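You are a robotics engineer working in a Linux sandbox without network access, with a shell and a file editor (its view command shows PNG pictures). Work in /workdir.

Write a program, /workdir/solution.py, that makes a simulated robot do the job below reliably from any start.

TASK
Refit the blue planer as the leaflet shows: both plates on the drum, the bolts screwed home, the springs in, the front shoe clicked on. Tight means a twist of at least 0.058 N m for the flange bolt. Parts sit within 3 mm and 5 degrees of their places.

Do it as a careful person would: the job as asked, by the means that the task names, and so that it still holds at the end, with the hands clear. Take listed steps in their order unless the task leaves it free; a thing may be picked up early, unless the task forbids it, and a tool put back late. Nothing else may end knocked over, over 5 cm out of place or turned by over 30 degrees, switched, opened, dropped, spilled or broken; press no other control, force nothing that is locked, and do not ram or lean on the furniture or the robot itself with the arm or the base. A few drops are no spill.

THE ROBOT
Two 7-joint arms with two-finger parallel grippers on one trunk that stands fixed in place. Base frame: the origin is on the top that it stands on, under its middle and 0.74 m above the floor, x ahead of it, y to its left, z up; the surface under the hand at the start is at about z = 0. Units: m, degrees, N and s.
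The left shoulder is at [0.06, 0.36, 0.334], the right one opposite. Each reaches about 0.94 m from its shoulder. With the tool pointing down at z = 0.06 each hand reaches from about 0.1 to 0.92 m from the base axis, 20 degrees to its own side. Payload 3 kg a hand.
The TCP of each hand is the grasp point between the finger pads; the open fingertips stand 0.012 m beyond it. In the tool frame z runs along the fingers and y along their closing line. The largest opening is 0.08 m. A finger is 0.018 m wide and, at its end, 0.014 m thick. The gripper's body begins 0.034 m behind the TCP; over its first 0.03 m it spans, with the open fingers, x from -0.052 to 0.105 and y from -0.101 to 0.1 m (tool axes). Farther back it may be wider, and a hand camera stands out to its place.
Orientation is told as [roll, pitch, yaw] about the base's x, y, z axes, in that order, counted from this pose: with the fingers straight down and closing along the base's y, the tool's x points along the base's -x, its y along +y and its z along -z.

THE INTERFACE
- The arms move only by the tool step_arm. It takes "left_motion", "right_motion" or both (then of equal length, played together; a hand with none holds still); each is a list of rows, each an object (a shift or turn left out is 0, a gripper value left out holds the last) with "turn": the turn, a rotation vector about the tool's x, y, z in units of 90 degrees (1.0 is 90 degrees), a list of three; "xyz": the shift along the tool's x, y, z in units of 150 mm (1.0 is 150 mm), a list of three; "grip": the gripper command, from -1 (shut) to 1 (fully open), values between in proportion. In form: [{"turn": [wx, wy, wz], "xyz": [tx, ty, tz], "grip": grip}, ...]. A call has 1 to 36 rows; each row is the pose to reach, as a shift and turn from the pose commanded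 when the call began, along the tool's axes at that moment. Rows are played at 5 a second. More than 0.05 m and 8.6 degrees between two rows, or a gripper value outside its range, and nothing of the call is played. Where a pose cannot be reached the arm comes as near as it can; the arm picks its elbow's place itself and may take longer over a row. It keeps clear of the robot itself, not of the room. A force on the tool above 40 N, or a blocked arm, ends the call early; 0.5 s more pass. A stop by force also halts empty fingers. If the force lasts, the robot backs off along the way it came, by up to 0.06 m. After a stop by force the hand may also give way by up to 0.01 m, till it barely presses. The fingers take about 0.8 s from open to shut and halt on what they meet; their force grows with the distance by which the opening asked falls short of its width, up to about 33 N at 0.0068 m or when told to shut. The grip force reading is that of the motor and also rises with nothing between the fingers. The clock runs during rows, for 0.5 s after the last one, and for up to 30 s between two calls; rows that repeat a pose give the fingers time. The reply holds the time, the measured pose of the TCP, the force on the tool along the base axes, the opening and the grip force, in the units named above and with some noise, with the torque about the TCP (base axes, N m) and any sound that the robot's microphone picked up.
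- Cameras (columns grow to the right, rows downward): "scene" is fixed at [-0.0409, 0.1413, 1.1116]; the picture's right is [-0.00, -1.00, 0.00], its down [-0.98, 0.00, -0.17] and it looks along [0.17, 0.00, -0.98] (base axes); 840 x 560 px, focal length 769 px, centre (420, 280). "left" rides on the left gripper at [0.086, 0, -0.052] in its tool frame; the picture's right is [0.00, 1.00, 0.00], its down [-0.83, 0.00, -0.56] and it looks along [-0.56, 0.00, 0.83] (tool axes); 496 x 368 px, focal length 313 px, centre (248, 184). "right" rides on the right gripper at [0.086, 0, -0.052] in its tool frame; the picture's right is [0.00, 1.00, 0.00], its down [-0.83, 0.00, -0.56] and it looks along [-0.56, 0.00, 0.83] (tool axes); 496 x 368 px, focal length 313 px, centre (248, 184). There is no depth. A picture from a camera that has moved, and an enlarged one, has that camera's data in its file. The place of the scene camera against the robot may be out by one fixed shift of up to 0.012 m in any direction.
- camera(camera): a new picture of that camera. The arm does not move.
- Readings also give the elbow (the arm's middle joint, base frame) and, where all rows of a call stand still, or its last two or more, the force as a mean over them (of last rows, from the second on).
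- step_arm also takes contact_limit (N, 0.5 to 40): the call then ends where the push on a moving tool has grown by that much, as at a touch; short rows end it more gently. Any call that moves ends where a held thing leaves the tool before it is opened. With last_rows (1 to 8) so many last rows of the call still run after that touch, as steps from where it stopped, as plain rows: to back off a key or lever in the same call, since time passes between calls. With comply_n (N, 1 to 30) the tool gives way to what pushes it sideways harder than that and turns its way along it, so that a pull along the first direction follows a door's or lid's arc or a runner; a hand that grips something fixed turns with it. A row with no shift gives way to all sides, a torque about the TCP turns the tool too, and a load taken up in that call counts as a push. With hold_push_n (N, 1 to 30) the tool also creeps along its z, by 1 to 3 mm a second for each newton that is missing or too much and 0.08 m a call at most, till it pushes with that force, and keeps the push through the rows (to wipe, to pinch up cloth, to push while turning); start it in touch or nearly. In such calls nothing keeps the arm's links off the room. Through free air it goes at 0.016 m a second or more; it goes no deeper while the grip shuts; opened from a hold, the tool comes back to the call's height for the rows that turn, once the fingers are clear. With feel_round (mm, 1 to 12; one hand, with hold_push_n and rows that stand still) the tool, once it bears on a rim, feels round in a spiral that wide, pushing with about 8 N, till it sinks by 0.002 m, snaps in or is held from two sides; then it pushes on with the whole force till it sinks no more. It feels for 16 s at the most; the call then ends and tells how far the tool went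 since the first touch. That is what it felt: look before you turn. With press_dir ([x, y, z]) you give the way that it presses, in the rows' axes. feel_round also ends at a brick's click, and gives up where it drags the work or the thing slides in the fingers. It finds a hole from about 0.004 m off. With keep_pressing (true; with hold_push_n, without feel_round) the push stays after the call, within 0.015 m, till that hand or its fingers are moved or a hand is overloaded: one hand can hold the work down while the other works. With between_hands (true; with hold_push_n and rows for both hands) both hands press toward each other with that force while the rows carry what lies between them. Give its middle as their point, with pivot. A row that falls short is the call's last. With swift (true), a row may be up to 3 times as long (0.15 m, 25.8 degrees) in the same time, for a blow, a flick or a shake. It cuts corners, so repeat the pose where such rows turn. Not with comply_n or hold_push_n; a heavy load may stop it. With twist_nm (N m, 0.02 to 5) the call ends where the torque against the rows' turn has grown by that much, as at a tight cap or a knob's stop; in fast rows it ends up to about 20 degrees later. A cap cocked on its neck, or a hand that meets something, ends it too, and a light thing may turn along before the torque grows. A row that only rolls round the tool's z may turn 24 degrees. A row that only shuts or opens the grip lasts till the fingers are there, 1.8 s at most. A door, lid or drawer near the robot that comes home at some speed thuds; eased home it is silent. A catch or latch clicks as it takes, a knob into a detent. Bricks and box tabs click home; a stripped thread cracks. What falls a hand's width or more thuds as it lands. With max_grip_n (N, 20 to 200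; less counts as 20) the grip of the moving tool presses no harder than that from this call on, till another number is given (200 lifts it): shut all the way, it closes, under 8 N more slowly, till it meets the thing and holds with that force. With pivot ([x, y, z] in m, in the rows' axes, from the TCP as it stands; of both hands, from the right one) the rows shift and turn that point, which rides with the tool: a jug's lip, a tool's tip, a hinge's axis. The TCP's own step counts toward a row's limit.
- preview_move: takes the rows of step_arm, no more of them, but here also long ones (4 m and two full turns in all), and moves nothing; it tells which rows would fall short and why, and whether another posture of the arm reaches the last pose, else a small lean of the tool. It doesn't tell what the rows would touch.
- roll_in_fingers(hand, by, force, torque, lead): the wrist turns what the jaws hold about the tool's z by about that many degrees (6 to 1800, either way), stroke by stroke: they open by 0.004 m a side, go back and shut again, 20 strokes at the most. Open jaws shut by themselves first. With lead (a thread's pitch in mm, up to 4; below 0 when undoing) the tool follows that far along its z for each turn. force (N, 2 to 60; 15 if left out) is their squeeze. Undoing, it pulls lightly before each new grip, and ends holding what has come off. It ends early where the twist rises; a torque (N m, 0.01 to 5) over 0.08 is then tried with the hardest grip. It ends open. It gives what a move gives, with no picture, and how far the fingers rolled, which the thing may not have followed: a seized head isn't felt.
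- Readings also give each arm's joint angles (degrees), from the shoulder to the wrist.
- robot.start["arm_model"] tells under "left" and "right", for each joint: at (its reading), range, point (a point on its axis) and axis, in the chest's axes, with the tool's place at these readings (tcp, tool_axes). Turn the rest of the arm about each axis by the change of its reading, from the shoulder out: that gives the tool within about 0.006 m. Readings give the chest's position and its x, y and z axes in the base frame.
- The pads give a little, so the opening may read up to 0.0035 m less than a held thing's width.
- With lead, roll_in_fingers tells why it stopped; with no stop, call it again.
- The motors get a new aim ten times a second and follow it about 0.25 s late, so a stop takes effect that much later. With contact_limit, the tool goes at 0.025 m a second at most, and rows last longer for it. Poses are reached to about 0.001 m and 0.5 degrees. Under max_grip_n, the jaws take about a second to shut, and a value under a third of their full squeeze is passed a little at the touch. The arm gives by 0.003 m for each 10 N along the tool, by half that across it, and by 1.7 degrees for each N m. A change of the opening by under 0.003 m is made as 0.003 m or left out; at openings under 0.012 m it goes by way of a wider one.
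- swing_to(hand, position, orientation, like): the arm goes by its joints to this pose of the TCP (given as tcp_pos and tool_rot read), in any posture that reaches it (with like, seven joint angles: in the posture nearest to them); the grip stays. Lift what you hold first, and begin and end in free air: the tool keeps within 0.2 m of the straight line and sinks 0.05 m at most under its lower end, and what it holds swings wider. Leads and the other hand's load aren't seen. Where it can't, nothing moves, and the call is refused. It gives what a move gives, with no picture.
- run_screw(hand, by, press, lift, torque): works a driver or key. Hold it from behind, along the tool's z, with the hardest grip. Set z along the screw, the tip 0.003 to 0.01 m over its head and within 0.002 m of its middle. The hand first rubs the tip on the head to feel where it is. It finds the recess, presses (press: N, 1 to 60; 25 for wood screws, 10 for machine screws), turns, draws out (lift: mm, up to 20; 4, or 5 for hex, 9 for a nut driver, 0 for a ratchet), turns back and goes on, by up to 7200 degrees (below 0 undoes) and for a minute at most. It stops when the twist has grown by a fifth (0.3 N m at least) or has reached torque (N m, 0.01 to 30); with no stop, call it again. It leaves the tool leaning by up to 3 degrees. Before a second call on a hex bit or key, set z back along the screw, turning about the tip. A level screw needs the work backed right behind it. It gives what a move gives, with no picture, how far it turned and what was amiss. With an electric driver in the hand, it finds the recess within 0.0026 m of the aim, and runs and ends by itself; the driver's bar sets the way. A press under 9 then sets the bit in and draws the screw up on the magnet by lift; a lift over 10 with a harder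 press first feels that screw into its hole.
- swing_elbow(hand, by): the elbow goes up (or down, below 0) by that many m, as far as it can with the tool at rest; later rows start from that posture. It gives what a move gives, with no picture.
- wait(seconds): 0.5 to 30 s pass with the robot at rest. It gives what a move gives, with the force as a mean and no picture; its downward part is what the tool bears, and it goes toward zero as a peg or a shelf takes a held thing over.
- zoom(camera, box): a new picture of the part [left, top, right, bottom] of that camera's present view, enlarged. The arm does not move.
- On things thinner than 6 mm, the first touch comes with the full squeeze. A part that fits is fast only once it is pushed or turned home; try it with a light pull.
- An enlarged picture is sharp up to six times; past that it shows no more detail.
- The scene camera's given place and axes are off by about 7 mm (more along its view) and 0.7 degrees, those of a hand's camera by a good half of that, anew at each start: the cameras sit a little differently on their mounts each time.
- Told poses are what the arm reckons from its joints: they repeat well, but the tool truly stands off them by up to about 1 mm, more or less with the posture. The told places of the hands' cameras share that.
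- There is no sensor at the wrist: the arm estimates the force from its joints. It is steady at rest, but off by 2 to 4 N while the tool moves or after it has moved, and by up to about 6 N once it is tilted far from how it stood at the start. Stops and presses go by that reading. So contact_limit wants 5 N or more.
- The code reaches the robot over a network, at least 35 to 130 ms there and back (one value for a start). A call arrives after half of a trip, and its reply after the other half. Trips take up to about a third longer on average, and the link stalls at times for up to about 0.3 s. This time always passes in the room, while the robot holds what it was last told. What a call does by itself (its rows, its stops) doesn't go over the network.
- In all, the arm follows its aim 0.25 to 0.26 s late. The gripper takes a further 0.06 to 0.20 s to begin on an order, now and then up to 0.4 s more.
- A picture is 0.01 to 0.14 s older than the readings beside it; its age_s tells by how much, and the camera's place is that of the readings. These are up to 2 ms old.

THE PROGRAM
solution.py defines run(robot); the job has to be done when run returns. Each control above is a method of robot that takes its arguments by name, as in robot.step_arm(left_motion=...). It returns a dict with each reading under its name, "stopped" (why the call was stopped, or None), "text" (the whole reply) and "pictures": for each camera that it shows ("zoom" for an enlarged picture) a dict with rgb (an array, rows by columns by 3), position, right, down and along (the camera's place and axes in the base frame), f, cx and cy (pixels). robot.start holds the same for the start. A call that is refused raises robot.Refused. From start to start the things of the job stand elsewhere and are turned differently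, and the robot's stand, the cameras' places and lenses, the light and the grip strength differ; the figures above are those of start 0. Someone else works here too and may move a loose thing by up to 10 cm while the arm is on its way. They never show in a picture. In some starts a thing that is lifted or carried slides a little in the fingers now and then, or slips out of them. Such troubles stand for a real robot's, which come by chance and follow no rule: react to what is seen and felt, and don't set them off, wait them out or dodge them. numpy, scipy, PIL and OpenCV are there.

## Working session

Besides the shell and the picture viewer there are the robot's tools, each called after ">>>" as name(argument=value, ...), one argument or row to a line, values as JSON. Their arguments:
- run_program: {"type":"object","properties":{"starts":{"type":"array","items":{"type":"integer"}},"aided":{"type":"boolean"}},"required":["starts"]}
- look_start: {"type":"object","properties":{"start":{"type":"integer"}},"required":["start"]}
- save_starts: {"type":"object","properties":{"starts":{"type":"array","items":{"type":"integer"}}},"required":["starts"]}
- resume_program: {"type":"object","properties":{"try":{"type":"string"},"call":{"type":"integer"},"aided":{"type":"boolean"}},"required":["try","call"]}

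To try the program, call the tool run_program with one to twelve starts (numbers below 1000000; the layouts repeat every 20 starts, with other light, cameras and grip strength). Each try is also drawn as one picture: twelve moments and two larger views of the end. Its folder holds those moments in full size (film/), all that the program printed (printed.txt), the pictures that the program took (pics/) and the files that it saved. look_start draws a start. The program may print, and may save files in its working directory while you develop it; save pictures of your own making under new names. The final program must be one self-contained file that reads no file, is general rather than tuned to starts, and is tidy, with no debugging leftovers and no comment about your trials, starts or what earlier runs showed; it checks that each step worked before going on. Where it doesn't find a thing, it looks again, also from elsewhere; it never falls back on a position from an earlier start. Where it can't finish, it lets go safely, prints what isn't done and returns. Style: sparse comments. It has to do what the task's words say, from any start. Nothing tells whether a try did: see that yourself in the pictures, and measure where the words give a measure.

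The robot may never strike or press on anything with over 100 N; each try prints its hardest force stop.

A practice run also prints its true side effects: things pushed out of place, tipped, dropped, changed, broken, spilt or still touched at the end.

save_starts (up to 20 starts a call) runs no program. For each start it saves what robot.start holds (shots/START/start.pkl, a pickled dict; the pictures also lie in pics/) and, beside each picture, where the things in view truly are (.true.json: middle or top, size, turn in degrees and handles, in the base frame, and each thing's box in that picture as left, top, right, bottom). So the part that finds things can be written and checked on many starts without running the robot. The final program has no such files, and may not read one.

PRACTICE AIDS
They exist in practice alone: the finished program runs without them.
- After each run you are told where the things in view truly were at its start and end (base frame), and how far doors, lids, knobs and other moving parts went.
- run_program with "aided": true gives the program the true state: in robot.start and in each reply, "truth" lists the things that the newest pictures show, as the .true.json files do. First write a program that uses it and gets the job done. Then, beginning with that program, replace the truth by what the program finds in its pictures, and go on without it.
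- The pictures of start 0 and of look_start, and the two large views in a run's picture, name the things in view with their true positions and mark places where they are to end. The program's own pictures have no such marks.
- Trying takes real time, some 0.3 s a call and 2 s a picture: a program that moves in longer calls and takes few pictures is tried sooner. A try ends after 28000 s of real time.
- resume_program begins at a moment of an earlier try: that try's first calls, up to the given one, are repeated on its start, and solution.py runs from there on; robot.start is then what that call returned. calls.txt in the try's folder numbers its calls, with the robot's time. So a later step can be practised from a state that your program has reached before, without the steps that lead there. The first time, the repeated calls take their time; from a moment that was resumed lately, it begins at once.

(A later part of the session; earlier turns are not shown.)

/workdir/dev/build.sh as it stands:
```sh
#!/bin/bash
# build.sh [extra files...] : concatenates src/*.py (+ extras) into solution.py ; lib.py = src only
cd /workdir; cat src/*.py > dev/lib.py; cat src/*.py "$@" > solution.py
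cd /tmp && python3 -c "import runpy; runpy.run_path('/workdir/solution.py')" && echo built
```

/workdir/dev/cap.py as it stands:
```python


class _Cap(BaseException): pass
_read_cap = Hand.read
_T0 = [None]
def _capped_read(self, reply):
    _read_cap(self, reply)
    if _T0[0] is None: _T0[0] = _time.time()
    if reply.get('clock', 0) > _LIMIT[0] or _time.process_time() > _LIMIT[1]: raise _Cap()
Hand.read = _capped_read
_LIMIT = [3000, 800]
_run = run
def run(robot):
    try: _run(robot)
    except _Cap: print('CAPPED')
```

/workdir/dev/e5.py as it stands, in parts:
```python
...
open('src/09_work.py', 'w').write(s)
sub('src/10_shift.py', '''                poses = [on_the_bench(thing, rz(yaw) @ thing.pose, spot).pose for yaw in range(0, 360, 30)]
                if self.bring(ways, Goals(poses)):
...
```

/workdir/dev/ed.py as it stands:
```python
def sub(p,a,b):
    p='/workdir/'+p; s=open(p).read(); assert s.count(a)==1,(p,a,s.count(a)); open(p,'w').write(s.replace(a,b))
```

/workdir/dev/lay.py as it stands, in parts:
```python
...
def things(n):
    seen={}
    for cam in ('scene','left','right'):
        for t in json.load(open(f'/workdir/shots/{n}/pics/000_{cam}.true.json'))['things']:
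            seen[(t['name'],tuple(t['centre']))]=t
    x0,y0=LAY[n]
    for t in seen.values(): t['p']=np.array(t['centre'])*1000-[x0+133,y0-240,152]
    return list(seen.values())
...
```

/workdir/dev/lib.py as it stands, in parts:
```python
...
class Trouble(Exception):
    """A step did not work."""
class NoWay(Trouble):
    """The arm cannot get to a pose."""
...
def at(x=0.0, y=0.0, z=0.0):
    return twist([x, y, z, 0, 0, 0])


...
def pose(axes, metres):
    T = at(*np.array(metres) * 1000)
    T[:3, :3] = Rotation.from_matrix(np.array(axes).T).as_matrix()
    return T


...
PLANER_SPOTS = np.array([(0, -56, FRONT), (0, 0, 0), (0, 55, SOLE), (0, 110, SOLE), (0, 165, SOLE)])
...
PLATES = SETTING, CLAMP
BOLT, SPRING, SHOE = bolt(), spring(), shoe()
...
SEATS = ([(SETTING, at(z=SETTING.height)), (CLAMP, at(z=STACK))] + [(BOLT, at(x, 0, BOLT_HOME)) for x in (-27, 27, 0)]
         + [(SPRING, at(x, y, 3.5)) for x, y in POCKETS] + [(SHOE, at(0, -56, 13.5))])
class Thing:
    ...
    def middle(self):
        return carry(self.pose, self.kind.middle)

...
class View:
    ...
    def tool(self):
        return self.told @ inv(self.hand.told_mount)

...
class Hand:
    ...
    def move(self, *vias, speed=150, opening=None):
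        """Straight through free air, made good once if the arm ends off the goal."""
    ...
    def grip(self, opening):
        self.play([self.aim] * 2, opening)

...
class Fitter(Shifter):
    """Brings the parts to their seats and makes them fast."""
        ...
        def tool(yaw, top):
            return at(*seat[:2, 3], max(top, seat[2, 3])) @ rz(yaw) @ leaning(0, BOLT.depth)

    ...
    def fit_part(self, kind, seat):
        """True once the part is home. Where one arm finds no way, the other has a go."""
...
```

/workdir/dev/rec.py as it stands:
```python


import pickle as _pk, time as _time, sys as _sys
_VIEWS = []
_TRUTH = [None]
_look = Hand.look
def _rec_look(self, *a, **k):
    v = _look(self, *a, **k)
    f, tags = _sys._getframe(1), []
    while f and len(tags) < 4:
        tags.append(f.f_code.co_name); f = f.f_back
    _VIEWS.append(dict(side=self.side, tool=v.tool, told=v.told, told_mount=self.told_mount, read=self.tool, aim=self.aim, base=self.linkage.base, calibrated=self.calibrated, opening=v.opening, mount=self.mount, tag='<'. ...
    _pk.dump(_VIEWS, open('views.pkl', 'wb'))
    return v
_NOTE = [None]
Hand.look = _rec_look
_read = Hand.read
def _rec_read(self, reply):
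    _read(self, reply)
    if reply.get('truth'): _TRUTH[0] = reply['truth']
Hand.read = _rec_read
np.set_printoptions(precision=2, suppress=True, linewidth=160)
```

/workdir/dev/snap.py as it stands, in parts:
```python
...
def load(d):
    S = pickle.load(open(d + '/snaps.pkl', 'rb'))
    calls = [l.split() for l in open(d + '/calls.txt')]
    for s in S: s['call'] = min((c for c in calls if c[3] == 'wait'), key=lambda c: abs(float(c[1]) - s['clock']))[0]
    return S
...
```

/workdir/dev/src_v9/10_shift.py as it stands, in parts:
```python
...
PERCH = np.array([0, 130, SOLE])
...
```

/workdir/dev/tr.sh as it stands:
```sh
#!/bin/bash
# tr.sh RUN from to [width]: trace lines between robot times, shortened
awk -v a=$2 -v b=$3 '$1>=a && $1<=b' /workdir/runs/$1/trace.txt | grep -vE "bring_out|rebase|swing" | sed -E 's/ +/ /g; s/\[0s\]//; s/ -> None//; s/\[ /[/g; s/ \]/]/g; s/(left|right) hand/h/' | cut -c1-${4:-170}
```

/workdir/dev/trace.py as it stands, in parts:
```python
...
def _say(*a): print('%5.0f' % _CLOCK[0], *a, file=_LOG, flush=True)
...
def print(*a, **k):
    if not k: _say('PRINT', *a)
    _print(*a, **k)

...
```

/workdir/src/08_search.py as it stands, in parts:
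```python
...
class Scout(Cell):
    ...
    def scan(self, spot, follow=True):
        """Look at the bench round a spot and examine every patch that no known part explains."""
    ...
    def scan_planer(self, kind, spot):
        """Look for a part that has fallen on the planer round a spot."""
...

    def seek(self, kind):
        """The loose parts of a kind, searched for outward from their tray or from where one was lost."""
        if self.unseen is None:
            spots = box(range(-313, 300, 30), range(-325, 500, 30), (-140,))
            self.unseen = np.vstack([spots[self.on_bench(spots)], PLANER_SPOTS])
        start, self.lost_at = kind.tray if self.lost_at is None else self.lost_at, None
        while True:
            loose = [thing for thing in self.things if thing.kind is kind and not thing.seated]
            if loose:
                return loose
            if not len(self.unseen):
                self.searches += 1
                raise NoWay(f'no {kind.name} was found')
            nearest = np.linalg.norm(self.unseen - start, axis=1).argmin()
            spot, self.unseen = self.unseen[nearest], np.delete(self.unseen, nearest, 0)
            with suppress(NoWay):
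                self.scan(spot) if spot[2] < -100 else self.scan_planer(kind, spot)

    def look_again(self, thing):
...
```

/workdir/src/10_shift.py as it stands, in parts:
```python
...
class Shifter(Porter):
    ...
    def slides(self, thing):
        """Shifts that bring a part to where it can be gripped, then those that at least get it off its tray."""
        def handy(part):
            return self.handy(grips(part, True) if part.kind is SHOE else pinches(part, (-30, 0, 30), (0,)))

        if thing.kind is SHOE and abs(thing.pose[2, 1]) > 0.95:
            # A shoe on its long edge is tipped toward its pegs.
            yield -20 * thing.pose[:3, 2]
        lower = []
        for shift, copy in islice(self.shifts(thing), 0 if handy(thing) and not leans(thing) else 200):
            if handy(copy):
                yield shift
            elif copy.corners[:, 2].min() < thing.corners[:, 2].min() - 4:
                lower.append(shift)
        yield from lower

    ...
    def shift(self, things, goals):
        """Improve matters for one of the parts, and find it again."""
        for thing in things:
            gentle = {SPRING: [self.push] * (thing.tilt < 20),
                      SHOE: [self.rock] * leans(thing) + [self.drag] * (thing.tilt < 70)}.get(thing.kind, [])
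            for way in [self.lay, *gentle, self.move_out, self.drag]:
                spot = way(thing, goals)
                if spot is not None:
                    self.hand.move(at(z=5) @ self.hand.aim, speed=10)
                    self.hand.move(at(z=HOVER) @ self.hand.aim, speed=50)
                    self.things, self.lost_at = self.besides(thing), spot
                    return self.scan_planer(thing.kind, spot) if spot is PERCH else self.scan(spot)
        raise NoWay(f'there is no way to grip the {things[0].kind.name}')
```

>>> run_program(
  starts=[60,72,77,65,66,63,76,78],
)

```text
start 60: the program ran to its end; ended at 2267 s after 1032 calls; force stops 0; side effects: none; picture: runs/062_start60/film.png
truly, at the start (base frame, m): setting plate middle [0.144, 0.2, 0.021], turned -90.0 degrees; drum clamp plate middle [0.144, 0.148, 0.022], turned -90.0 degrees; shoe spring middle [0.147, -0.101, 0.014], turned -87.0 degrees; shoe spring middle [0.163, -0.071, 0.014], turned -90.0 degrees; flange bolt middle [0.091, 0.134, 0.007], turned -62.0 degrees; flange bolt middle [0.161, 0.105, 0.022], turned -90.0 degrees; flange bolt middle [0.146, 0.081, 0.022], turned -90.0 degrees; front shoe middle [0.14, -0.201, 0.014], turned -84.0 degrees; planer leaflet middle [0.478, 0.329, 0.133], turned -83.0 degrees
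truly, at the end (base frame, m): setting plate middle [0.277, -0.04, 0.153], turned -89.0 degrees; drum clamp plate middle [0.277, -0.04, 0.156], turned -89.0 degrees; shoe spring middle [0.299, -0.096, 0.147], turned 174.0 degrees; shoe spring middle [0.255, -0.096, 0.147], turned -99.0 degrees; flange bolt middle [0.304, -0.04, 0.155], turned 43.0 degrees; flange bolt middle [0.25, -0.04, 0.155], turned -72.0 degrees; flange bolt middle [0.277, -0.04, 0.155], turned -78.0 degrees; front shoe middle [0.277, -0.096, 0.149], turned -90.0 degrees; pivot nut middle [0.277, -0.42, 0.049], turned -90.0 degrees
Setback: the right arm was stopped: stopped in row 4 (right hand): the held thing left the tool; the commanded pose is now the measured one.
Setback: the left arm was stopped: stopped in row 3 (left hand): the held thing left the tool; the commanded pose is now the measured one.

start 72: the program ran to its end; ended at 2176 s after 926 calls; force stops 0; side effects: none; picture: runs/062_start72/film.png
truly, at the start (base frame, m): setting plate middle [0.194, 0.15, 0.021], turned -90.0 degrees; drum clamp plate middle [0.194, 0.098, 0.022], turned -90.0 degrees; shoe spring middle [0.17, -0.142, 0.014], turned -103.0 degrees; shoe spring middle [0.221, -0.145, 0.014], turned -84.0 degrees; flange bolt middle [0.181, 0.055, 0.022], turned -90.0 degrees; flange bolt middle [0.211, 0.055, 0.022], turned -90.0 degrees; flange bolt middle [0.196, 0.031, 0.022], turned -90.0 degrees; front shoe middle [0.193, -0.237, 0.018], turned -168.0 degrees; planer leaflet middle [0.549, 0.291, 0.133], turned -81.0 degrees
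truly, at the end (base frame, m): setting plate middle [0.327, -0.09, 0.153], turned -90.0 degrees; drum clamp plate middle [0.327, -0.09, 0.156], turned -90.0 degrees; shoe spring middle [0.305, -0.146, 0.147], turned 160.0 degrees; shoe spring middle [0.349, -0.147, 0.147], turned 20.0 degrees; flange bolt middle [0.3, -0.09, 0.155], turned -71.0 degrees; flange bolt middle [0.327, -0.09, 0.155], turned -76.0 degrees; flange bolt middle [0.354, -0.09, 0.155], turned -74.0 degrees; front shoe middle [0.327, -0.146, 0.149], turned -90.0 degrees; pivot nut middle [0.327, -0.47, 0.049], turned -90.0 degrees

start 77: the program ran to its end; ended at 1630 s after 666 calls; force stops 1, the hardest at 40 N; side effects: none; picture: runs/062_start77/film.png
truly, at the start (base frame, m): setting plate middle [0.144, 0.2, 0.021], turned -90.0 degrees; drum clamp plate middle [0.144, 0.148, 0.022], turned -90.0 degrees; shoe spring middle [0.125, -0.096, 0.014], turned -92.0 degrees; shoe spring middle [0.163, -0.071, 0.014], turned -90.0 degrees; flange bolt middle [0.131, 0.105, 0.022], turned -90.0 degrees; flange bolt middle [0.161, 0.105, 0.022], turned -90.0 degrees; flange bolt middle [0.146, 0.081, 0.022], turned -90.0 degrees; front shoe middle [0.142, -0.193, 0.017], turned 68.0 degrees; planer leaflet middle [0.517, 0.324, 0.133], turned -90.0 degrees
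truly, at the end (base frame, m): setting plate middle [0.277, -0.04, 0.153], turned -90.0 degrees; drum clamp plate middle [0.277, -0.04, 0.156], turned -90.0 degrees; shoe spring middle [0.299, -0.097, 0.147], turned -179.0 degrees; shoe spring middle [0.255, -0.097, 0.147], turned -111.0 degrees; flange bolt middle [0.25, -0.04, 0.155], turned -72.0 degrees; flange bolt middle [0.277, -0.04, 0.155], turned -76.0 degrees; flange bolt middle [0.304, -0.04, 0.155], turned -75.0 degrees; front shoe middle [0.277, -0.096, 0.149], turned 90.0 degrees; pivot nut middle [0.277, -0.42, 0.049], turned -90.0 degrees

start 65: the program ran to its end; ended at 1646 s after 630 calls; force stops 0; side effects: none; picture: runs/062_start65/film.png
truly, at the start (base frame, m): setting plate middle [0.194, 0.25, 0.021], turned -90.0 degrees; drum clamp plate middle [0.194, 0.198, 0.022], turned -90.0 degrees; shoe spring middle [0.175, -0.021, 0.014], turned -90.0 degrees; shoe spring middle [0.214, -0.022, 0.014], turned -108.0 degrees; flange bolt middle [0.181, 0.155, 0.022], turned -90.0 degrees; flange bolt middle [0.211, 0.155, 0.022], turned -90.0 degrees; flange bolt middle [0.196, 0.131, 0.022], turned -90.0 degrees; front shoe middle [0.18, -0.119, 0.018], turned -105.0 degrees; planer leaflet middle [0.521, 0.306, 0.133], turned -87.0 degrees
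truly, at the end (base frame, m): setting plate middle [0.327, 0.01, 0.153], turned -90.0 degrees; drum clamp plate middle [0.327, 0.01, 0.156], turned -90.0 degrees; shoe spring middle [0.305, -0.046, 0.147], turned -111.0 degrees; shoe spring middle [0.349, -0.046, 0.147], turned -111.0 degrees; flange bolt middle [0.327, 0.01, 0.155], turned -77.0 degrees; flange bolt middle [0.3, 0.01, 0.155], turned -70.0 degrees; flange bolt middle [0.354, 0.01, 0.155], turned -75.0 degrees; front shoe middle [0.327, -0.046, 0.149], turned -90.0 degrees; pivot nut middle [0.327, -0.37, 0.049], turned -90.0 degrees

start 66: the program ran to its end; ended at 1541 s after 609 calls; force stops 0; side effects: none; picture: runs/062_start66/film.png
truly, at the start (base frame, m): setting plate middle [0.244, 0.2, 0.021], turned -90.0 degrees; drum clamp plate middle [0.244, 0.148, 0.022], turned -90.0 degrees; shoe spring middle [0.249, -0.101, 0.014], turned -88.0 degrees; shoe spring middle [0.263, -0.071, 0.014], turned -90.0 degrees; flange bolt middle [0.231, 0.105, 0.022], turned -90.0 degrees; flange bolt middle [0.261, 0.105, 0.022], turned -90.0 degrees; flange bolt middle [0.246, 0.081, 0.022], turned -90.0 degrees; front shoe middle [0.251, -0.185, 0.02], turned -179.0 degrees; planer leaflet middle [0.557, 0.299, 0.133], turned -73.0 degrees
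truly, at the end (base frame, m): setting plate middle [0.377, -0.04, 0.153], turned -89.0 degrees; drum clamp plate middle [0.377, -0.04, 0.156], turned -90.0 degrees; shoe spring middle [0.399, -0.096, 0.147], turned 2.0 degrees; shoe spring middle [0.355, -0.095, 0.147], turned -117.0 degrees; flange bolt middle [0.377, -0.04, 0.155], turned -78.0 degrees; flange bolt middle [0.35, -0.04, 0.155], turned -72.0 degrees; flange bolt middle [0.404, -0.04, 0.155], turned -70.0 degrees; front shoe middle [0.377, -0.096, 0.149], turned -90.0 degrees; pivot nut middle [0.377, -0.42, 0.049], turned -90.0 degrees

start 63: the program ran to its end; ended at 1490 s after 640 calls; force stops 0; side effects: none; picture: runs/062_start63/film.png
truly, at the start (base frame, m): setting plate middle [0.244, 0.35, 0.021], turned -90.0 degrees; drum clamp plate middle [0.244, 0.298, 0.022], turned -90.0 degrees; shoe spring middle [0.225, 0.079, 0.014], turned -90.0 degrees; shoe spring middle [0.268, 0.055, 0.014], turned -92.0 degrees; flange bolt middle [0.231, 0.255, 0.022], turned -90.0 degrees; flange bolt middle [0.261, 0.255, 0.022], turned -90.0 degrees; flange bolt middle [0.246, 0.231, 0.022], turned -90.0 degrees; front shoe middle [0.31, -0.099, 0.017], turned 109.0 degrees; planer leaflet middle [0.541, 0.495, 0.133], turned -79.0 degrees
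truly, at the end (base frame, m): setting plate middle [0.377, 0.11, 0.153], turned -90.0 degrees; drum clamp plate middle [0.377, 0.11, 0.156], turned -90.0 degrees; shoe spring middle [0.355, 0.054, 0.147], turned -85.0 degrees; shoe spring middle [0.399, 0.054, 0.147], turned -157.0 degrees; flange bolt middle [0.377, 0.11, 0.155], turned -79.0 degrees; flange bolt middle [0.35, 0.11, 0.155], turned -74.0 degrees; flange bolt middle [0.404, 0.11, 0.155], turned -77.0 degrees; front shoe middle [0.377, 0.054, 0.149], turned 90.0 degrees; pivot nut middle [0.377, -0.27, 0.049], turned -90.0 degrees
The spring is not on its seat.

start 76: the program ran to its end; ended at 1593 s after 609 calls; force stops 0; side effects: none; picture: runs/062_start76/film.png
truly, at the start (base frame, m): setting plate middle [0.244, 0.1, 0.021], turned -90.0 degrees; drum clamp plate middle [0.244, 0.048, 0.022], turned -90.0 degrees; shoe spring middle [0.223, -0.196, 0.014], turned -80.0 degrees; shoe spring middle [0.263, -0.171, 0.014], turned -90.0 degrees; flange bolt middle [0.231, 0.005, 0.022], turned -90.0 degrees; flange bolt middle [0.261, 0.005, 0.022], turned -90.0 degrees; flange bolt middle [0.246, -0.019, 0.022], turned -90.0 degrees; front shoe middle [0.241, -0.286, 0.018], turned 133.0 degrees; planer leaflet middle [0.619, 0.196, 0.133], turned -94.0 degrees
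truly, at the end (base frame, m): setting plate middle [0.377, -0.14, 0.153], turned -89.0 degrees; drum clamp plate middle [0.377, -0.14, 0.156], turned -91.0 degrees; shoe spring middle [0.399, -0.196, 0.147], turned 18.0 degrees; shoe spring middle [0.355, -0.195, 0.147], turned -108.0 degrees; flange bolt middle [0.35, -0.14, 0.155], turned -71.0 degrees; flange bolt middle [0.404, -0.14, 0.155], turned -74.0 degrees; flange bolt middle [0.377, -0.14, 0.155], turned -76.0 degrees; front shoe middle [0.377, -0.196, 0.149], turned -90.0 degrees; pivot nut middle [0.377, -0.52, 0.049], turned -90.0 degrees

start 78: the program ran to its end; ended at 1628 s after 692 calls; force stops 0; side effects: none; picture: runs/062_start78/film.png
truly, at the start (base frame, m): setting plate middle [0.244, 0.3, 0.021], turned -90.0 degrees; drum clamp plate middle [0.244, 0.248, 0.022], turned -90.0 degrees; shoe spring middle [0.225, 0.029, 0.014], turned -90.0 degrees; shoe spring middle [0.244, -0.002, 0.014], turned -79.0 degrees; flange bolt middle [0.231, 0.205, 0.022], turned -90.0 degrees; flange bolt middle [0.261, 0.205, 0.022], turned -90.0 degrees; flange bolt middle [0.246, 0.181, 0.022], turned -90.0 degrees; front shoe middle [0.232, -0.082, 0.018], turned 96.0 degrees; planer leaflet middle [0.552, 0.445, 0.133], turned -76.0 degrees
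truly, at the end (base frame, m): setting plate middle [0.376, 0.029, 0.151], turned 89.0 degrees; drum clamp plate middle [0.244, 0.248, 0.022], turned -90.0 degrees; shoe spring middle [0.225, 0.029, 0.014], turned -90.0 degrees; shoe spring middle [0.244, -0.002, 0.014], turned -79.0 degrees; flange bolt middle [0.231, 0.205, 0.022], turned -90.0 degrees; flange bolt middle [0.261, 0.205, 0.022], turned -90.0 degrees; flange bolt middle [0.246, 0.181, 0.022], turned -90.0 degrees; front shoe middle [0.232, -0.082, 0.018], turned 96.0 degrees; planer leaflet middle [0.552, 0.445, 0.133], turned -76.0 degrees
Setback: the right arm was stopped: stopped in row 4 (right hand): the held thing left the tool; the commanded pose is now the measured one.
Setback: the right arm was stopped: stopped in row 21 (right hand): the held thing left the tool; the commanded pose is now the measured one.
Setback: there is no way to grip the setting plate.
Setback: there is no way to grip the setting plate.
Setback: there is no way to grip the setting plate.
CAPPED
```

```bash
cd /workdir; dev/tr.sh 062_start78 0 900 190 | grep -vE "preview|scan \(" | head -70; echo ======; grep -n "above\|40 N\|force" runs/062_start77/trace.txt | cut -c1-200 | head; echo =====; grep -B12 -A8 "not on its seat" runs/062_start63/trace.txt | sed -E 's/ +/ /g' | cut -c1-170
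```

```text
 42 examine -> clamp plate@[-133.1 188.1 -129.6] yaw -0 tilt 0 [0.86, 1.36, 0.65] [15s] 
 68 examine -> setting plate@[-132.5 240.1 -130.] yaw -0 tilt 0 [1.4, 0.87, 0.63] [13s] 
 95 examine -> bolt@[-116.3 144.9 -129.] yaw -0 tilt 0 [0.49, 1.5] [19s] 
 135 examine -> bolt@[-131.4 121.1 -129.1] yaw -0 tilt 0 [0.49, 1.51] [20s] 
 177 examine -> bolt@[-146.4 144.8 -129.2] yaw 60 tilt 0 [0.5, 1.54] [21s] 
 206 look_again (setting plate@[-132.7 240. -130.1] yaw -0 tilt 0 ) [1.38, 1.39] [1s] 
 212 pick (grip setting plate@[-132.7 240. -130.1] yaw -0 tilt 0 tool [-139.5 240.1 -121.2 0. 0. 179.9] w 24 o 31.1) [1s] 
 213 stop: row 4 (h): the held thing left the t at [-140.33 239.24 10.32] F [0.2 0.1 0.] o 0.0
 213 insert RAISED Trouble the right arm was stopped: stopped in row 4 (h): the held thing left the tool; the commanded pose is now the measured one []
 213 PRINT Setback: the right arm was stopped: stopped in row 4 (h): the held thing left the tool; the commanded pose is now the measured one.
 216 recover ()  
 233 examine -> clamp plate@[-132.9 188.1 -129.6] yaw 0 tilt 0 [0.92, 1.35, 0.66] [8s] 
 250 examine -> setting plate@[-134.6 292.1 -150.2] yaw -6 tilt 0 [1.36, 1.02, 0.64] [8s] 
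 272 examine -> bolt@[-116.3 145.3 -129.2] yaw -0 tilt 0 [0.51, 1.51] [10s] 
 302 examine -> bolt@[-146.4 144.9 -129.] yaw -0 tilt 0 [0.45, 1.55] [9s] 
 302 lay  
 302 move_out [2s] 
 339 look_again (setting plate@[-134.5 292.3 -150.2] yaw -6 tilt 0 ) [1.29, 1.34]  
 343 stop: row 5 (h): touche now lies on the ro at [-127.05 296.1 -136.77] F [0.1 -0.7 1.7] o 0.0
 347 drag -> [-134.5 316.3 -150.2] [33s] 
 375 examine -> setting plate@[-134.8 311.8 -150.1] yaw -5 tilt 0 [1.39, 0.97, 0.54] [7s] 
 387 look_again (setting plate@[-134.9 312.1 -150.4] yaw -5 tilt 0 ) [1.4, 1.39]  
 393 pick (grip setting plate@[-134.9 312.1 -150.4] yaw -5 tilt 0 tool [-134.8 311.8 -138.9 0. -0. 174.7] w 24 o 31.1)  
 398 stop: row 21 (h): the held thing left the at [-0.2 -3.4 48.22] F [0.4 -0.3 1.9] o 0.0
 398 insert RAISED Trouble the right arm was stopped: stopped in row 21 (h): the held thing left the tool; the commanded pose is now the measured one []
 398 PRINT Setback: the right arm was stopped: stopped in row 21 (h): the held thing left the tool; the commanded pose is now the measured one.
 401 recover ()  
 414 scan_planer [1.39, 1.39] [13s] 
 414 lay  
 414 move_out [2s] 
 414 drag [5s] 
 414 PRINT Setback: there is no way to grip the setting plate.
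 437 recover ()  
 488 examine -> clamp plate@[-132.8 187.9 -129.9] yaw -0 tilt 0 [1.02, 1.36, 0.53] [12s] 
 513 examine -> bolt@[-145.6 145.3 -130.1] yaw -0 tilt 0 [0.54, 1.46] [18s] 
 547 examine -> bolt@[-116.1 145. -129.9] yaw 60 tilt 0 [0.42, 1.43] [20s] 
 581 examine -> bolt@[-130.7 121.1 -129.9] yaw -0 tilt 0 [0.42, 1.47] [17s] 
 625 examine -> spring@[-151.9 -31.5 -137.5] yaw 124 tilt 0 [2.1] [6s] 
 658 scan_planer [0.75, 0.77, 0.25] [21s] 
 690 scan_planer [0.25, 0.01, 0.03] [20s] 
 734 examine -> front shoe@[-144.8 -141.9 -133.7] yaw 6 tilt 51 [0.27, 1.19, 0.29] [52s] 
 775 examine -> spring@[-132.5 -62.4 -137.5] yaw 118 tilt 0 [2.0] [5s] 
 792 scan_planer [0.56, 0.67, 0.33] [24s] 
 853 scan_planer [1.38, 1.38] [22s] 
 853 lay [1s] 
 853 move_out [4s] 
 853 drag [8s] 
 853 PRINT Setback: there is no way to grip the setting plate.
 886 recover ()  
======
111: 1466    stop: row 25 (left hand): passed its limit at 40 N (the readings are from after the stop)e is now the measured one  at [-104.65 -182.81 -107.25] F [0.6 0.2 0.1] o 23.8
=====
 1328 stop: row 2 (left hand): touche now lies on the row at [-111.4 -53.21 -120.39] F [-0.6 2.3 2.2] o 17.9
 1331 pick (grip spring@[-108.9 -54.8 -137.5] yaw 115 tilt 0 tool [-110.8 -53.6 -121.4 6.3 -33.4 65.6] w 14 o 18.0) -> None [0s] 
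 1334 swing left [ 51. -25. -4. 148. -36. 42. 71.]
 1334 swing left [ 0. -20. 0. 125. 0. 75. 0.]
 1340 swing left [ 51. -25. -4. 148. -36. 42. 71.]
 1345 in_hand -> [ 4.2 0. 5.2 16.5 28.2 58.6] [1s] slid [-0.1 -0.2 -1.4 30.7 1. 51.8]
 1348 in_hand -> [ 4.1 0. 5.2 16.8 28.6 58.5] [1s] slid [-0.1 0. 0.1 0.1 0.5 -0.1]
 1348 rebase [ 0.05 -0.01 -0.11]
 1352 stop: row 7 (left hand): touche now lies on the row at [ 22.45 -56.27 12.85] F [0.9 1.1 1.5] o 12.1
 1353 stop: row 3 (left hand): touche now lies on the row at [ 22.65 -56.27 12.85] F [0.8 0.5 1.2] o 12.1
 1356 insert -> None [3s] 
 1362 inspect -> spring@[ 24. -56.6 -4. ] yaw 0 tilt 0 [2.08] [2s] 
 1362 PRINT The spring is not on its seat.
 1362 bring_out (left) -> None [0s] 
 1367 look_again (spring@[ 24. -56.4 -3.5] yaw 0 tilt 0 ) -> None [1.97, 2.05] [1s] 
 1373 pick (grip spring@[ 24. -56.4 -3.5] yaw 0 tilt 0 tool [ 24. -56.6 9.5 -0. 0. 0.3] w 14 o 21.0) -> None [1s] 
 1375 in_hand -> [ 0.1 -0.1 4.6 -0.1 -0.1 60.2] [1s] slid [ 0.1 -0.1 -0.4 -0.1 -0.1 60.2]
 1378 in_hand -> [ 0.2 -0.1 4.5 -0.1 -0.1 60.7] [1s] slid [ 0.1 -0. -0.1 -0. -0. 0.5]
 1378 rebase [ 0.08 -0.03 0.03]
 1382 stop: row 8 (left hand): touche now lies on the row at [ 22.34 -55.73 9.42] F [-0.7 -0.1 0.6] o 12.2
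 1384 stop: row 3 (left hand): touche now lies on the row at [ 22.54 -55.93 9.42] F [-0.8 0.5 0.5] o 12.2
```

View /workdir/runs/062_start78/film.png

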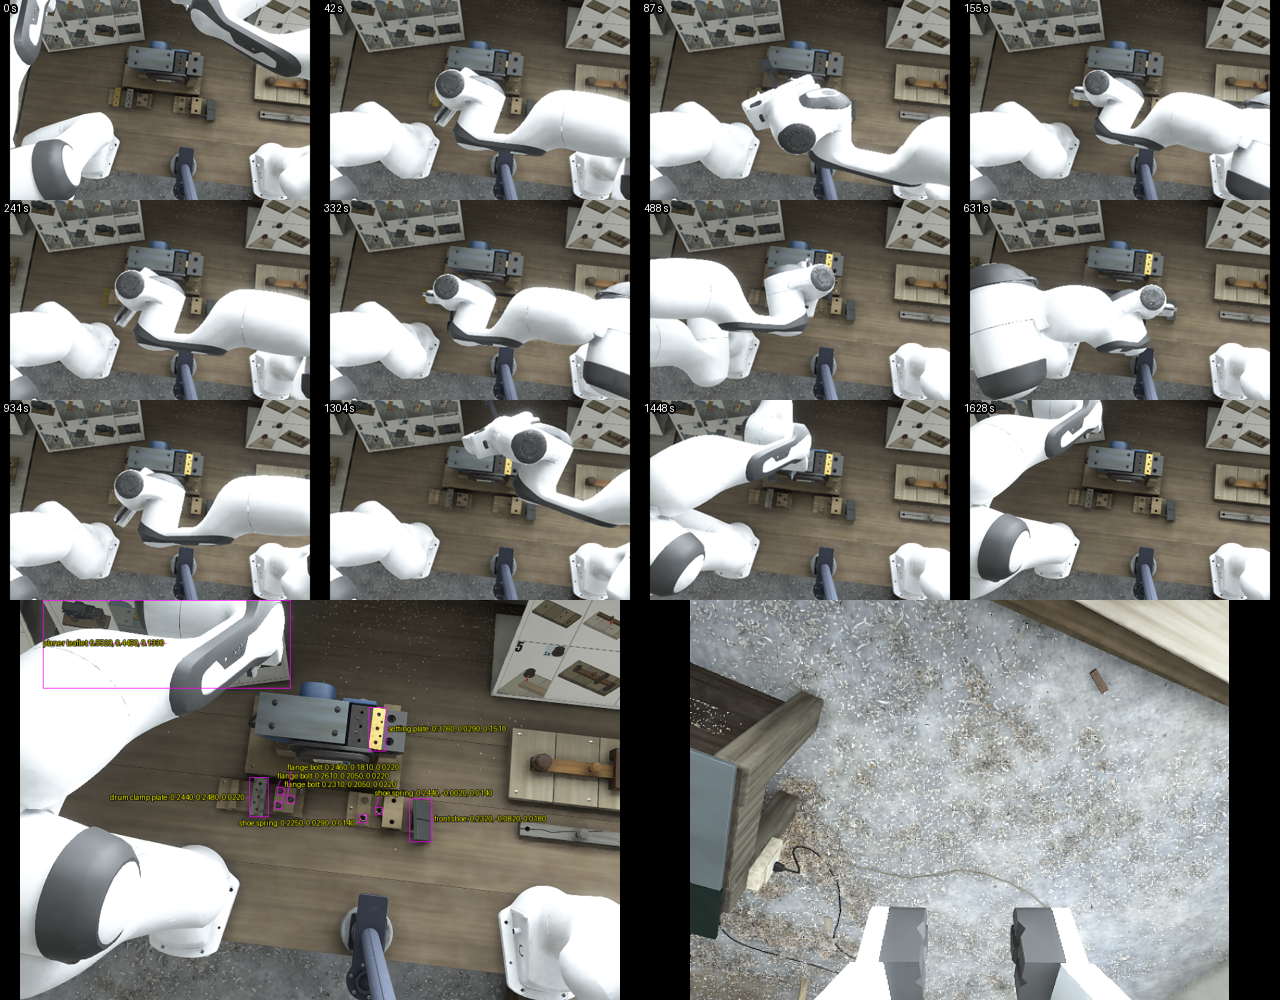

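```bash
cd /workdir && cat dev/noscrew.py dev/drops.py; PYTHONPATH=dev python3 - <<'EOF'
from ed import sub
sub('src/10_shift.py', """            yield -20 * thing.pose[:3, 2]
""", """            yield -20 * thing.pose[:3, 2]
        if thing.kind in PLATES and thing.middle[2] > -20:
            # A plate that has fallen on the planer is drawn onto the flat at its front.
            yield PLANER_SPOTS[0] - thing.middle
""")
sub('src/10_shift.py', """                    return self.scan_planer(thing.kind, spot) if spot is PERCH else self.scan(spot)
        raise NoWay(""", """                    return self.scan_for(thing.kind, spot)
        self.lost_at = things[0].middle
        raise NoWay(""")
sub('src/08_search.py', """                self.scan(spot) if spot[2] < -100 else self.scan_planer(kind, spot)
""", """                self.scan_for(kind, spot)
""")
sub('src/08_search.py', """    def seek(self, kind):""", """    def scan_for(self, kind, spot):
        return self.scan(spot) if spot[2] < -50 else self.scan_planer(kind, spot)

    def seek(self, kind):""")
EOF
python3 - <<'EOF'
import pickle
for n in range(20):
    s = pickle.load(open(f'/workdir/shots/{n}/start.pkl','rb')); print(n, s['left_tcp_pos'], s['right_tcp_pos'])
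EOF
grep -n "turned" runs/062_start78/printed.txt | head -2; python3 dev/snap.py runs/062_start78
```

```text
_in_place = in_place
def in_place(thing, seat, *limits):
    return _in_place(thing, seat, *(ROUGHLY[BOLT] if thing and thing.kind is BOLT else limits))
def _noscrew(self, bolt, seat):
    self.inspect = lambda *a: (vars(self).pop('inspect'), bolt)[1]
    return True
Fitter.screw = _noscrew


# lets go of a carried part at a random row: _DROP[0] = rows still to carry
_DROP = [None]
_RNG = [None]
_play = Hand.play
def _dropping_play(self, path, opening=None, **options):
    k = _DROP[0]
    if k is None or not _DROP[1].taken is not None or options or opening is not None: return _play(self, path, opening, **options)
    if k >= len(path):
        _DROP[0] -= len(path); return _play(self, path, opening, **options)
    _DROP[0] = None
    part = (path + path[-1:] * 3)[:k + 3]
    rows = self.rows(part)
    for r in rows[self.side + '_motion'][k:]: r['grip'] = float(np.clip((self.opening + 9) / 40 - 1, -1, 1))
    self.read(self.robot.step_arm(**rows)); self.aim = self.tool
    _say('DROPPED near', path[k][:3, 3])
    self.grip(0)
    self.stopped = 'the held thing left the tool (test)'
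    return False
Hand.play = _dropping_play
def _arm_drop(cell, lo=2, hi=22):
    if _RNG[0] is None: _RNG[0] = np.random.default_rng(int(abs(cell.hand.q).sum() * 10) + _SEED)
    _DROP[:] = [int(_RNG[0].integers(lo, hi)), cell]
_SEED = 0
0 [0.5162, 0.4165, 0.4019] [0.4852, -0.006, 0.4513]
1 [0.4648, 0.3003, 0.4503] [0.5695, -0.0292, 0.3778]
2 [0.3744, 0.4308, 0.4345] [0.522, 0.0427, 0.3814]
3 [0.3947, 0.4857, 0.4276] [0.4814, 0.0587, 0.4081]
4 [0.4631, 0.4899, 0.4161] [0.5505, 0.1035, 0.3451]
5 [0.3755, 0.4808, 0.4504] [0.4794, 0.0752, 0.4379]
6 [0.4724, 0.3915, 0.4524] [0.5162, -0.0881, 0.3521]
7 [0.5489, 0.3827, 0.4269] [0.4811, -0.063, 0.3849]
8 [0.4858, 0.464, 0.3532] [0.4841, -0.0272, 0.4309]
9 [0.53, 0.2044, 0.3827] [0.4766, -0.2662, 0.454]
10 [0.3738, 0.3758, 0.4122] [0.5299, -0.0124, 0.4392]
11 [0.6077, 0.2612, 0.351] [0.5162, -0.1317, 0.4068]
12 [0.5728, 0.293, 0.4357] [0.5783, -0.2469, 0.4524]
13 [0.4266, 0.526, 0.4466] [0.484, 0.0346, 0.4234]
14 [0.4374, 0.2737, 0.3761] [0.5117, -0.123, 0.3662]
15 [0.4257, 0.4253, 0.3997] [0.5148, 0.0343, 0.3622]
16 [0.5213, 0.1748, 0.4379] [0.4799, -0.2719, 0.4064]
17 [0.4222, 0.4835, 0.4452] [0.4852, -0.0157, 0.3772]
18 [0.384, 0.5517, 0.4129] [0.4766, 0.0907, 0.361]
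19 [0.5554, 0.2099, 0.3993] [0.4559, -0.2549, 0.3451]
0 call 21 fetch (setting plate, [0.  0.  2.3 0.  0.  0. ])
1 call 96 fetch (setting plate, [0.  0.  2.3 0.  0.  0. ])
2 call 183 fetch (setting plate, [0.  0.  2.3 0.  0.  0. ])
3 call 220 fetch (setting plate, [0.  0.  2.3 0.  0.  0. ])
4 call 386 fetch (setting plate, [0.  0.  2.3 0.  0.  0. ])
5 call 591 fetch (setting plate, [0.  0.  2.3 0.  0.  0. ])
```

```bash
cd /workdir && cat > dev/late.py <<'EOF'


_MODES = {(0.5695, -0.0292): 'P', (0.4766, -0.2662): 'P', (0.5299, -0.0124): 'P', (0.4559, -0.2549): 'B', (0.5162, -0.1317): 'B',
          (0.5117, -0.123): 'T', (0.5148, 0.0343): 'T', (0.5505, 0.1035): 'T'}
_PENDING = [0]
_present = Fitter.present
def _late_present(self, grip, hold, goals):
    part = _present(self, grip, hold, goals)
    if goals.seated and _PENDING[0] > 0:
        _PENDING[0] -= 1
        hand, r = self.hand, _RNG[0]
        side = 1 if grip.kind in (*PLATES, BOLT) else -0.5
        off = np.array([-r.uniform(0, 25), side * r.uniform(0, 35), r.uniform(5, 30)]) * [r.integers(2), r.integers(2), 1]
        hand.move(at(z=off[2]) @ hand.aim, at(*off) @ hand.aim)
        hand.grip(hand.opening + 7); _say('PRINT DROPPED', grip.kind.name, hand.tool[:3, 3]); hand.grip(0)
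        raise Trouble('test drop')
    return part
Fitter.present = _late_present
_RNG = [None]
def _run(robot):
    p = robot.start['right_tcp_pos']; mode = _MODES[min(_MODES, key=lambda k: abs(k[0] - p[0]) + abs(k[1] - p[1]))]
    _RNG[0] = np.random.default_rng(int(p[0] * 1e4)); f = Fitter(robot)
    for kind, seat in {'P': SEATS[:2], 'B': SEATS[:5], 'T': SEATS[5:]}[mode]:
        _PENDING[0] = {'P': 3, 'B': int(kind is BOLT) * 2, 'T': 2}[mode]
        ok = f.fit_part(kind, seat); _say('PRINT RESULT', kind.name, ok)
        if not ok and kind in PLATES: break
_LIMIT[:] = [1300, 380]
EOF
dev/build.sh dev/rec.py dev/trace.py dev/cap.py dev/noscrew.py dev/late.py
```

```text
built
```

>>> run_program(
  starts=[1,9,10,19,11,14,15,4],
  aided=true,
)

```text
start 1: the program ran to its end; ended at 695 s after 273 calls; force stops 0; side effects: none; picture: runs/063_start1/film.png
truly, at the start (base frame, m): setting plate middle [0.244, 0.2, 0.021], turned -90.0 degrees; drum clamp plate middle [0.244, 0.148, 0.022], turned -90.0 degrees; shoe spring middle [0.225, -0.071, 0.014], turned -90.0 degrees; shoe spring middle [0.263, -0.071, 0.014], turned -90.0 degrees; flange bolt middle [0.231, 0.105, 0.022], turned -90.0 degrees; flange bolt middle [0.261, 0.105, 0.022], turned -90.0 degrees; flange bolt middle [0.246, 0.081, 0.022], turned -90.0 degrees; front shoe middle [0.244, -0.129, 0.025], turned -90.0 degrees; planer leaflet middle [0.564, 0.235, 0.133], turned -76.0 degrees
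truly, at the end (base frame, m): setting plate middle [0.377, -0.04, 0.153], turned -90.0 degrees; drum clamp plate middle [0.244, 0.148, 0.022], turned -90.0 degrees; shoe spring middle [0.225, -0.071, 0.014], turned -90.0 degrees; shoe spring middle [0.263, -0.071, 0.014], turned -90.0 degrees; flange bolt middle [0.231, 0.105, 0.022], turned -90.0 degrees; flange bolt middle [0.261, 0.105, 0.022], turned -90.0 degrees; flange bolt middle [0.246, 0.081, 0.022], turned -90.0 degrees; front shoe middle [0.244, -0.129, 0.025], turned -90.0 degrees; planer leaflet middle [0.564, 0.235, 0.133], turned -76.0 degrees
Setback: test drop.
Setback: test drop.
Setback: test drop.
CAPPED

start 9: the program ran to its end; ended at 758 s after 289 calls; force stops 1, the hardest at 40 N; side effects: none; picture: runs/063_start9/film.png
truly, at the start (base frame, m): setting plate middle [0.244, 0.1, 0.021], turned -90.0 degrees; drum clamp plate middle [0.244, 0.048, 0.022], turned -90.0 degrees; shoe spring middle [0.225, -0.17, 0.014], turned -83.0 degrees; shoe spring middle [0.263, -0.171, 0.014], turned -90.0 degrees; flange bolt middle [0.231, 0.005, 0.022], turned -90.0 degrees; flange bolt middle [0.261, 0.005, 0.022], turned -90.0 degrees; flange bolt middle [0.246, -0.019, 0.022], turned -90.0 degrees; front shoe middle [0.244, -0.229, 0.025], turned -90.0 degrees; planer leaflet middle [0.594, 0.138, 0.133], turned -91.0 degrees
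truly, at the end (base frame, m): setting plate middle [0.377, -0.14, 0.153], turned -90.0 degrees; drum clamp plate middle [0.377, -0.119, 0.163], turned 90.0 degrees; shoe spring middle [0.225, -0.17, 0.014], turned -83.0 degrees; shoe spring middle [0.263, -0.171, 0.014], turned -90.0 degrees; flange bolt middle [0.231, 0.005, 0.022], turned -90.0 degrees; flange bolt middle [0.261, 0.005, 0.022], turned -90.0 degrees; flange bolt middle [0.246, -0.019, 0.022], turned -90.0 degrees; front shoe middle [0.244, -0.229, 0.025], turned -90.0 degrees; planer leaflet middle [0.594, 0.138, 0.133], turned -91.0 degrees
Setback: test drop.
Setback: test drop.
Setback: test drop.
Setback: test drop.
CAPPED

start 10: the program ran to its end; ended at 822 s after 388 calls; force stops 0; side effects: none; picture: runs/063_start10/film.png
truly, at the start (base frame, m): setting plate middle [0.194, 0.2, 0.021], turned -90.0 degrees; drum clamp plate middle [0.194, 0.148, 0.022], turned -90.0 degrees; shoe spring middle [0.175, -0.071, 0.014], turned -90.0 degrees; shoe spring middle [0.213, -0.071, 0.014], turned -90.0 degrees; flange bolt middle [0.181, 0.105, 0.022], turned -90.0 degrees; flange bolt middle [0.211, 0.105, 0.022], turned -90.0 degrees; flange bolt middle [0.196, 0.081, 0.022], turned -90.0 degrees; front shoe middle [0.194, -0.129, 0.025], turned -90.0 degrees; planer leaflet middle [0.525, 0.27, 0.133], turned -83.0 degrees
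truly, at the end (base frame, m): setting plate middle [0.332, -0.042, 0.157], turned -66.0 degrees; drum clamp plate middle [0.194, 0.148, 0.022], turned -90.0 degrees; shoe spring middle [0.175, -0.071, 0.014], turned -90.0 degrees; shoe spring middle [0.213, -0.071, 0.014], turned -90.0 degrees; flange bolt middle [0.181, 0.105, 0.022], turned -90.0 degrees; flange bolt middle [0.211, 0.105, 0.022], turned -90.0 degrees; flange bolt middle [0.196, 0.081, 0.022], turned -90.0 degrees; front shoe middle [0.194, -0.129, 0.025], turned -90.0 degrees; planer leaflet middle [0.525, 0.27, 0.133], turned -83.0 degrees
Setback: test drop.
Setback: the setting plate was not gripped.
Setback: test drop.
CAPPED

start 19: the program ran to its end; ended at 720 s after 380 calls; force stops 0; side effects: none; picture: runs/063_start19/film.png
truly, at the start (base frame, m): setting plate middle [0.244, 0.1, 0.021], turned -90.0 degrees; drum clamp plate middle [0.244, 0.048, 0.022], turned -90.0 degrees; shoe spring middle [0.211, -0.149, 0.014], turned 12.0 degrees; shoe spring middle [0.263, -0.171, 0.014], turned -90.0 degrees; flange bolt middle [0.231, 0.005, 0.022], turned -90.0 degrees; flange bolt middle [0.261, 0.005, 0.022], turned -90.0 degrees; flange bolt middle [0.246, -0.019, 0.022], turned -90.0 degrees; front shoe middle [0.244, -0.229, 0.025], turned -90.0 degrees; planer leaflet middle [0.58, 0.248, 0.133], turned -84.0 degrees; pivot nut middle [0.377, -0.52, 0.049], turned -90.0 degrees
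truly, at the end (base frame, m): drum clamp plate middle [0.377, -0.14, 0.156], turned -90.0 degrees; shoe spring middle [0.211, -0.149, 0.014], turned 12.0 degrees; shoe spring middle [0.263, -0.171, 0.014], turned -90.0 degrees; flange bolt middle [0.327, 0.206, 0.006], turned -104.0 degrees; flange bolt middle [0.35, -0.14, 0.16], turned 121.0 degrees; flange bolt middle [0.246, -0.019, 0.022], turned -90.0 degrees; front shoe middle [0.244, -0.229, 0.025], turned -90.0 degrees; planer leaflet middle [0.58, 0.248, 0.133], turned -84.0 degrees
Setback: test drop.
Setback: test drop.
Setback: test drop.
CAPPED

start 11: the program ran to its end; ended at 595 s after 250 calls; force stops 0; side effects: none; picture: runs/063_start11/film.png
truly, at the start (base frame, m): setting plate middle [0.244, 0.15, 0.021], turned -90.0 degrees; drum clamp plate middle [0.244, 0.098, 0.022], turned -90.0 degrees; shoe spring middle [0.225, -0.121, 0.014], turned -90.0 degrees; shoe spring middle [0.263, -0.121, 0.014], turned -90.0 degrees; flange bolt middle [0.231, 0.055, 0.022], turned -90.0 degrees; flange bolt middle [0.261, 0.055, 0.022], turned -90.0 degrees; flange bolt middle [0.246, 0.031, 0.022], turned -90.0 degrees; front shoe middle [0.317, -0.345, 0.017], turned 36.0 degrees; planer leaflet middle [0.579, 0.168, 0.133], turned -75.0 degrees
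truly, at the end (base frame, m): drum clamp plate middle [0.377, -0.09, 0.156], turned -90.0 degrees; shoe spring middle [0.225, -0.121, 0.014], turned -90.0 degrees; shoe spring middle [0.263, -0.121, 0.014], turned -90.0 degrees; flange bolt middle [0.231, 0.055, 0.022], turned -90.0 degrees; flange bolt middle [0.324, 0.255, 0.006], turned -84.0 degrees; flange bolt middle [0.246, 0.031, 0.022], turned -90.0 degrees; front shoe middle [0.317, -0.345, 0.017], turned 36.0 degrees; planer leaflet middle [0.579, 0.168, 0.133], turned -75.0 degrees
Setback: the right arm was stopped: stopped in row 5 (right hand): the held thing left the tool; the commanded pose is now the measured one.
Setback: test drop.
CAPPED

start 14: the program ran to its end; ended at 766 s after 364 calls; force stops 0; side effects: none; picture: runs/063_start14/film.png
truly, at the start (base frame, m): setting plate middle [0.144, 0.15, 0.021], turned -90.0 degrees; drum clamp plate middle [0.144, 0.098, 0.022], turned -90.0 degrees; shoe spring middle [0.125, -0.121, 0.014], turned -90.0 degrees; shoe spring middle [0.163, -0.121, 0.014], turned -90.0 degrees; flange bolt middle [0.131, 0.055, 0.022], turned -90.0 degrees; flange bolt middle [0.161, 0.055, 0.022], turned -90.0 degrees; flange bolt middle [0.146, 0.031, 0.022], turned -90.0 degrees; front shoe middle [0.144, -0.179, 0.025], turned -90.0 degrees; planer leaflet middle [0.508, 0.275, 0.133], turned -87.0 degrees
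truly, at the end (base frame, m): setting plate middle [0.144, 0.15, 0.021], turned -90.0 degrees; drum clamp plate middle [0.144, 0.098, 0.022], turned -90.0 degrees; shoe spring middle [0.14, -0.015, 0.006], turned 17.0 degrees; shoe spring middle [0.255, -0.146, 0.147], turned 88.0 degrees; flange bolt middle [0.131, 0.055, 0.022], turned -90.0 degrees; flange bolt middle [0.161, 0.055, 0.022], turned -90.0 degrees; flange bolt middle [0.146, 0.031, 0.022], turned -90.0 degrees; front shoe middle [0.144, -0.179, 0.025], turned -90.0 degrees
Setback: test drop.
Setback: test drop.
CAPPED

start 15: the program ran to its end; ended at 820 s after 392 calls; force stops 0; side effects: none; picture: runs/063_start15/film.png
truly, at the start (base frame, m): setting plate middle [0.244, 0.25, 0.021], turned -90.0 degrees; drum clamp plate middle [0.244, 0.198, 0.022], turned -90.0 degrees; shoe spring middle [0.225, -0.021, 0.014], turned -90.0 degrees; shoe spring middle [0.263, -0.021, 0.014], turned -90.0 degrees; flange bolt middle [0.231, 0.155, 0.022], turned -90.0 degrees; flange bolt middle [0.261, 0.155, 0.022], turned -90.0 degrees; flange bolt middle [0.246, 0.131, 0.022], turned -90.0 degrees; front shoe middle [0.241, -0.167, 0.017], turned 73.0 degrees; planer leaflet middle [0.561, 0.309, 0.133], turned -77.0 degrees
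truly, at the end (base frame, m): setting plate middle [0.244, 0.25, 0.021], turned -90.0 degrees; drum clamp plate middle [0.244, 0.198, 0.022], turned -90.0 degrees; shoe spring middle [0.354, -0.045, 0.147], turned -13.0 degrees; shoe spring middle [0.399, -0.045, 0.147], turned 103.0 degrees; flange bolt middle [0.231, 0.155, 0.022], turned -90.0 degrees; flange bolt middle [0.261, 0.155, 0.022], turned -90.0 degrees; flange bolt middle [0.246, 0.131, 0.022], turned -90.0 degrees; front shoe middle [0.44, -0.137, 0.017], turned -122.0 degrees; pivot nut middle [0.377, -0.37, 0.049], turned -90.0 degrees
Setback: test drop.
Setback: test drop.
Setback: test drop.
Setback: there is no way to grip the spring.
Setback: test drop.
Setback: test drop.
Setback: test drop.
CAPPED

start 4: the program ran to its end; ended at 755 s after 326 calls; force stops 0; side effects: none; picture: runs/063_start4/film.png
truly, at the start (base frame, m): setting plate middle [0.194, 0.25, 0.021], turned -90.0 degrees; drum clamp plate middle [0.194, 0.198, 0.022], turned -90.0 degrees; shoe spring middle [0.175, -0.021, 0.014], turned -90.0 degrees; shoe spring middle [0.213, -0.021, 0.014], turned -90.0 degrees; flange bolt middle [0.181, 0.155, 0.022], turned -90.0 degrees; flange bolt middle [0.211, 0.155, 0.022], turned -90.0 degrees; flange bolt middle [0.216, 0.12, 0.022], turned 29.0 degrees; front shoe middle [0.194, -0.079, 0.025], turned -90.0 degrees; planer leaflet middle [0.545, 0.333, 0.133], turned -80.0 degrees
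truly, at the end (base frame, m): setting plate middle [0.194, 0.25, 0.021], turned -90.0 degrees; drum clamp plate middle [0.194, 0.198, 0.022], turned -90.0 degrees; shoe spring middle [0.348, -0.047, 0.15], turned 57.0 degrees; shoe spring middle [0.305, -0.046, 0.147], turned -128.0 degrees; flange bolt middle [0.181, 0.155, 0.022], turned -90.0 degrees; flange bolt middle [0.211, 0.155, 0.022], turned -90.0 degrees; flange bolt middle [0.216, 0.12, 0.022], turned 29.0 degrees; front shoe middle [0.194, -0.079, 0.025], turned -90.0 degrees; pivot nut middle [0.327, -0.37, 0.049], turned -90.0 degrees; latch leaflet middle [0.571, -0.48, 0.133], turned -90.0 degrees
Setback: test drop.
Setback: test drop.
Setback: test drop.
Setback: test drop.
CAPPED
```

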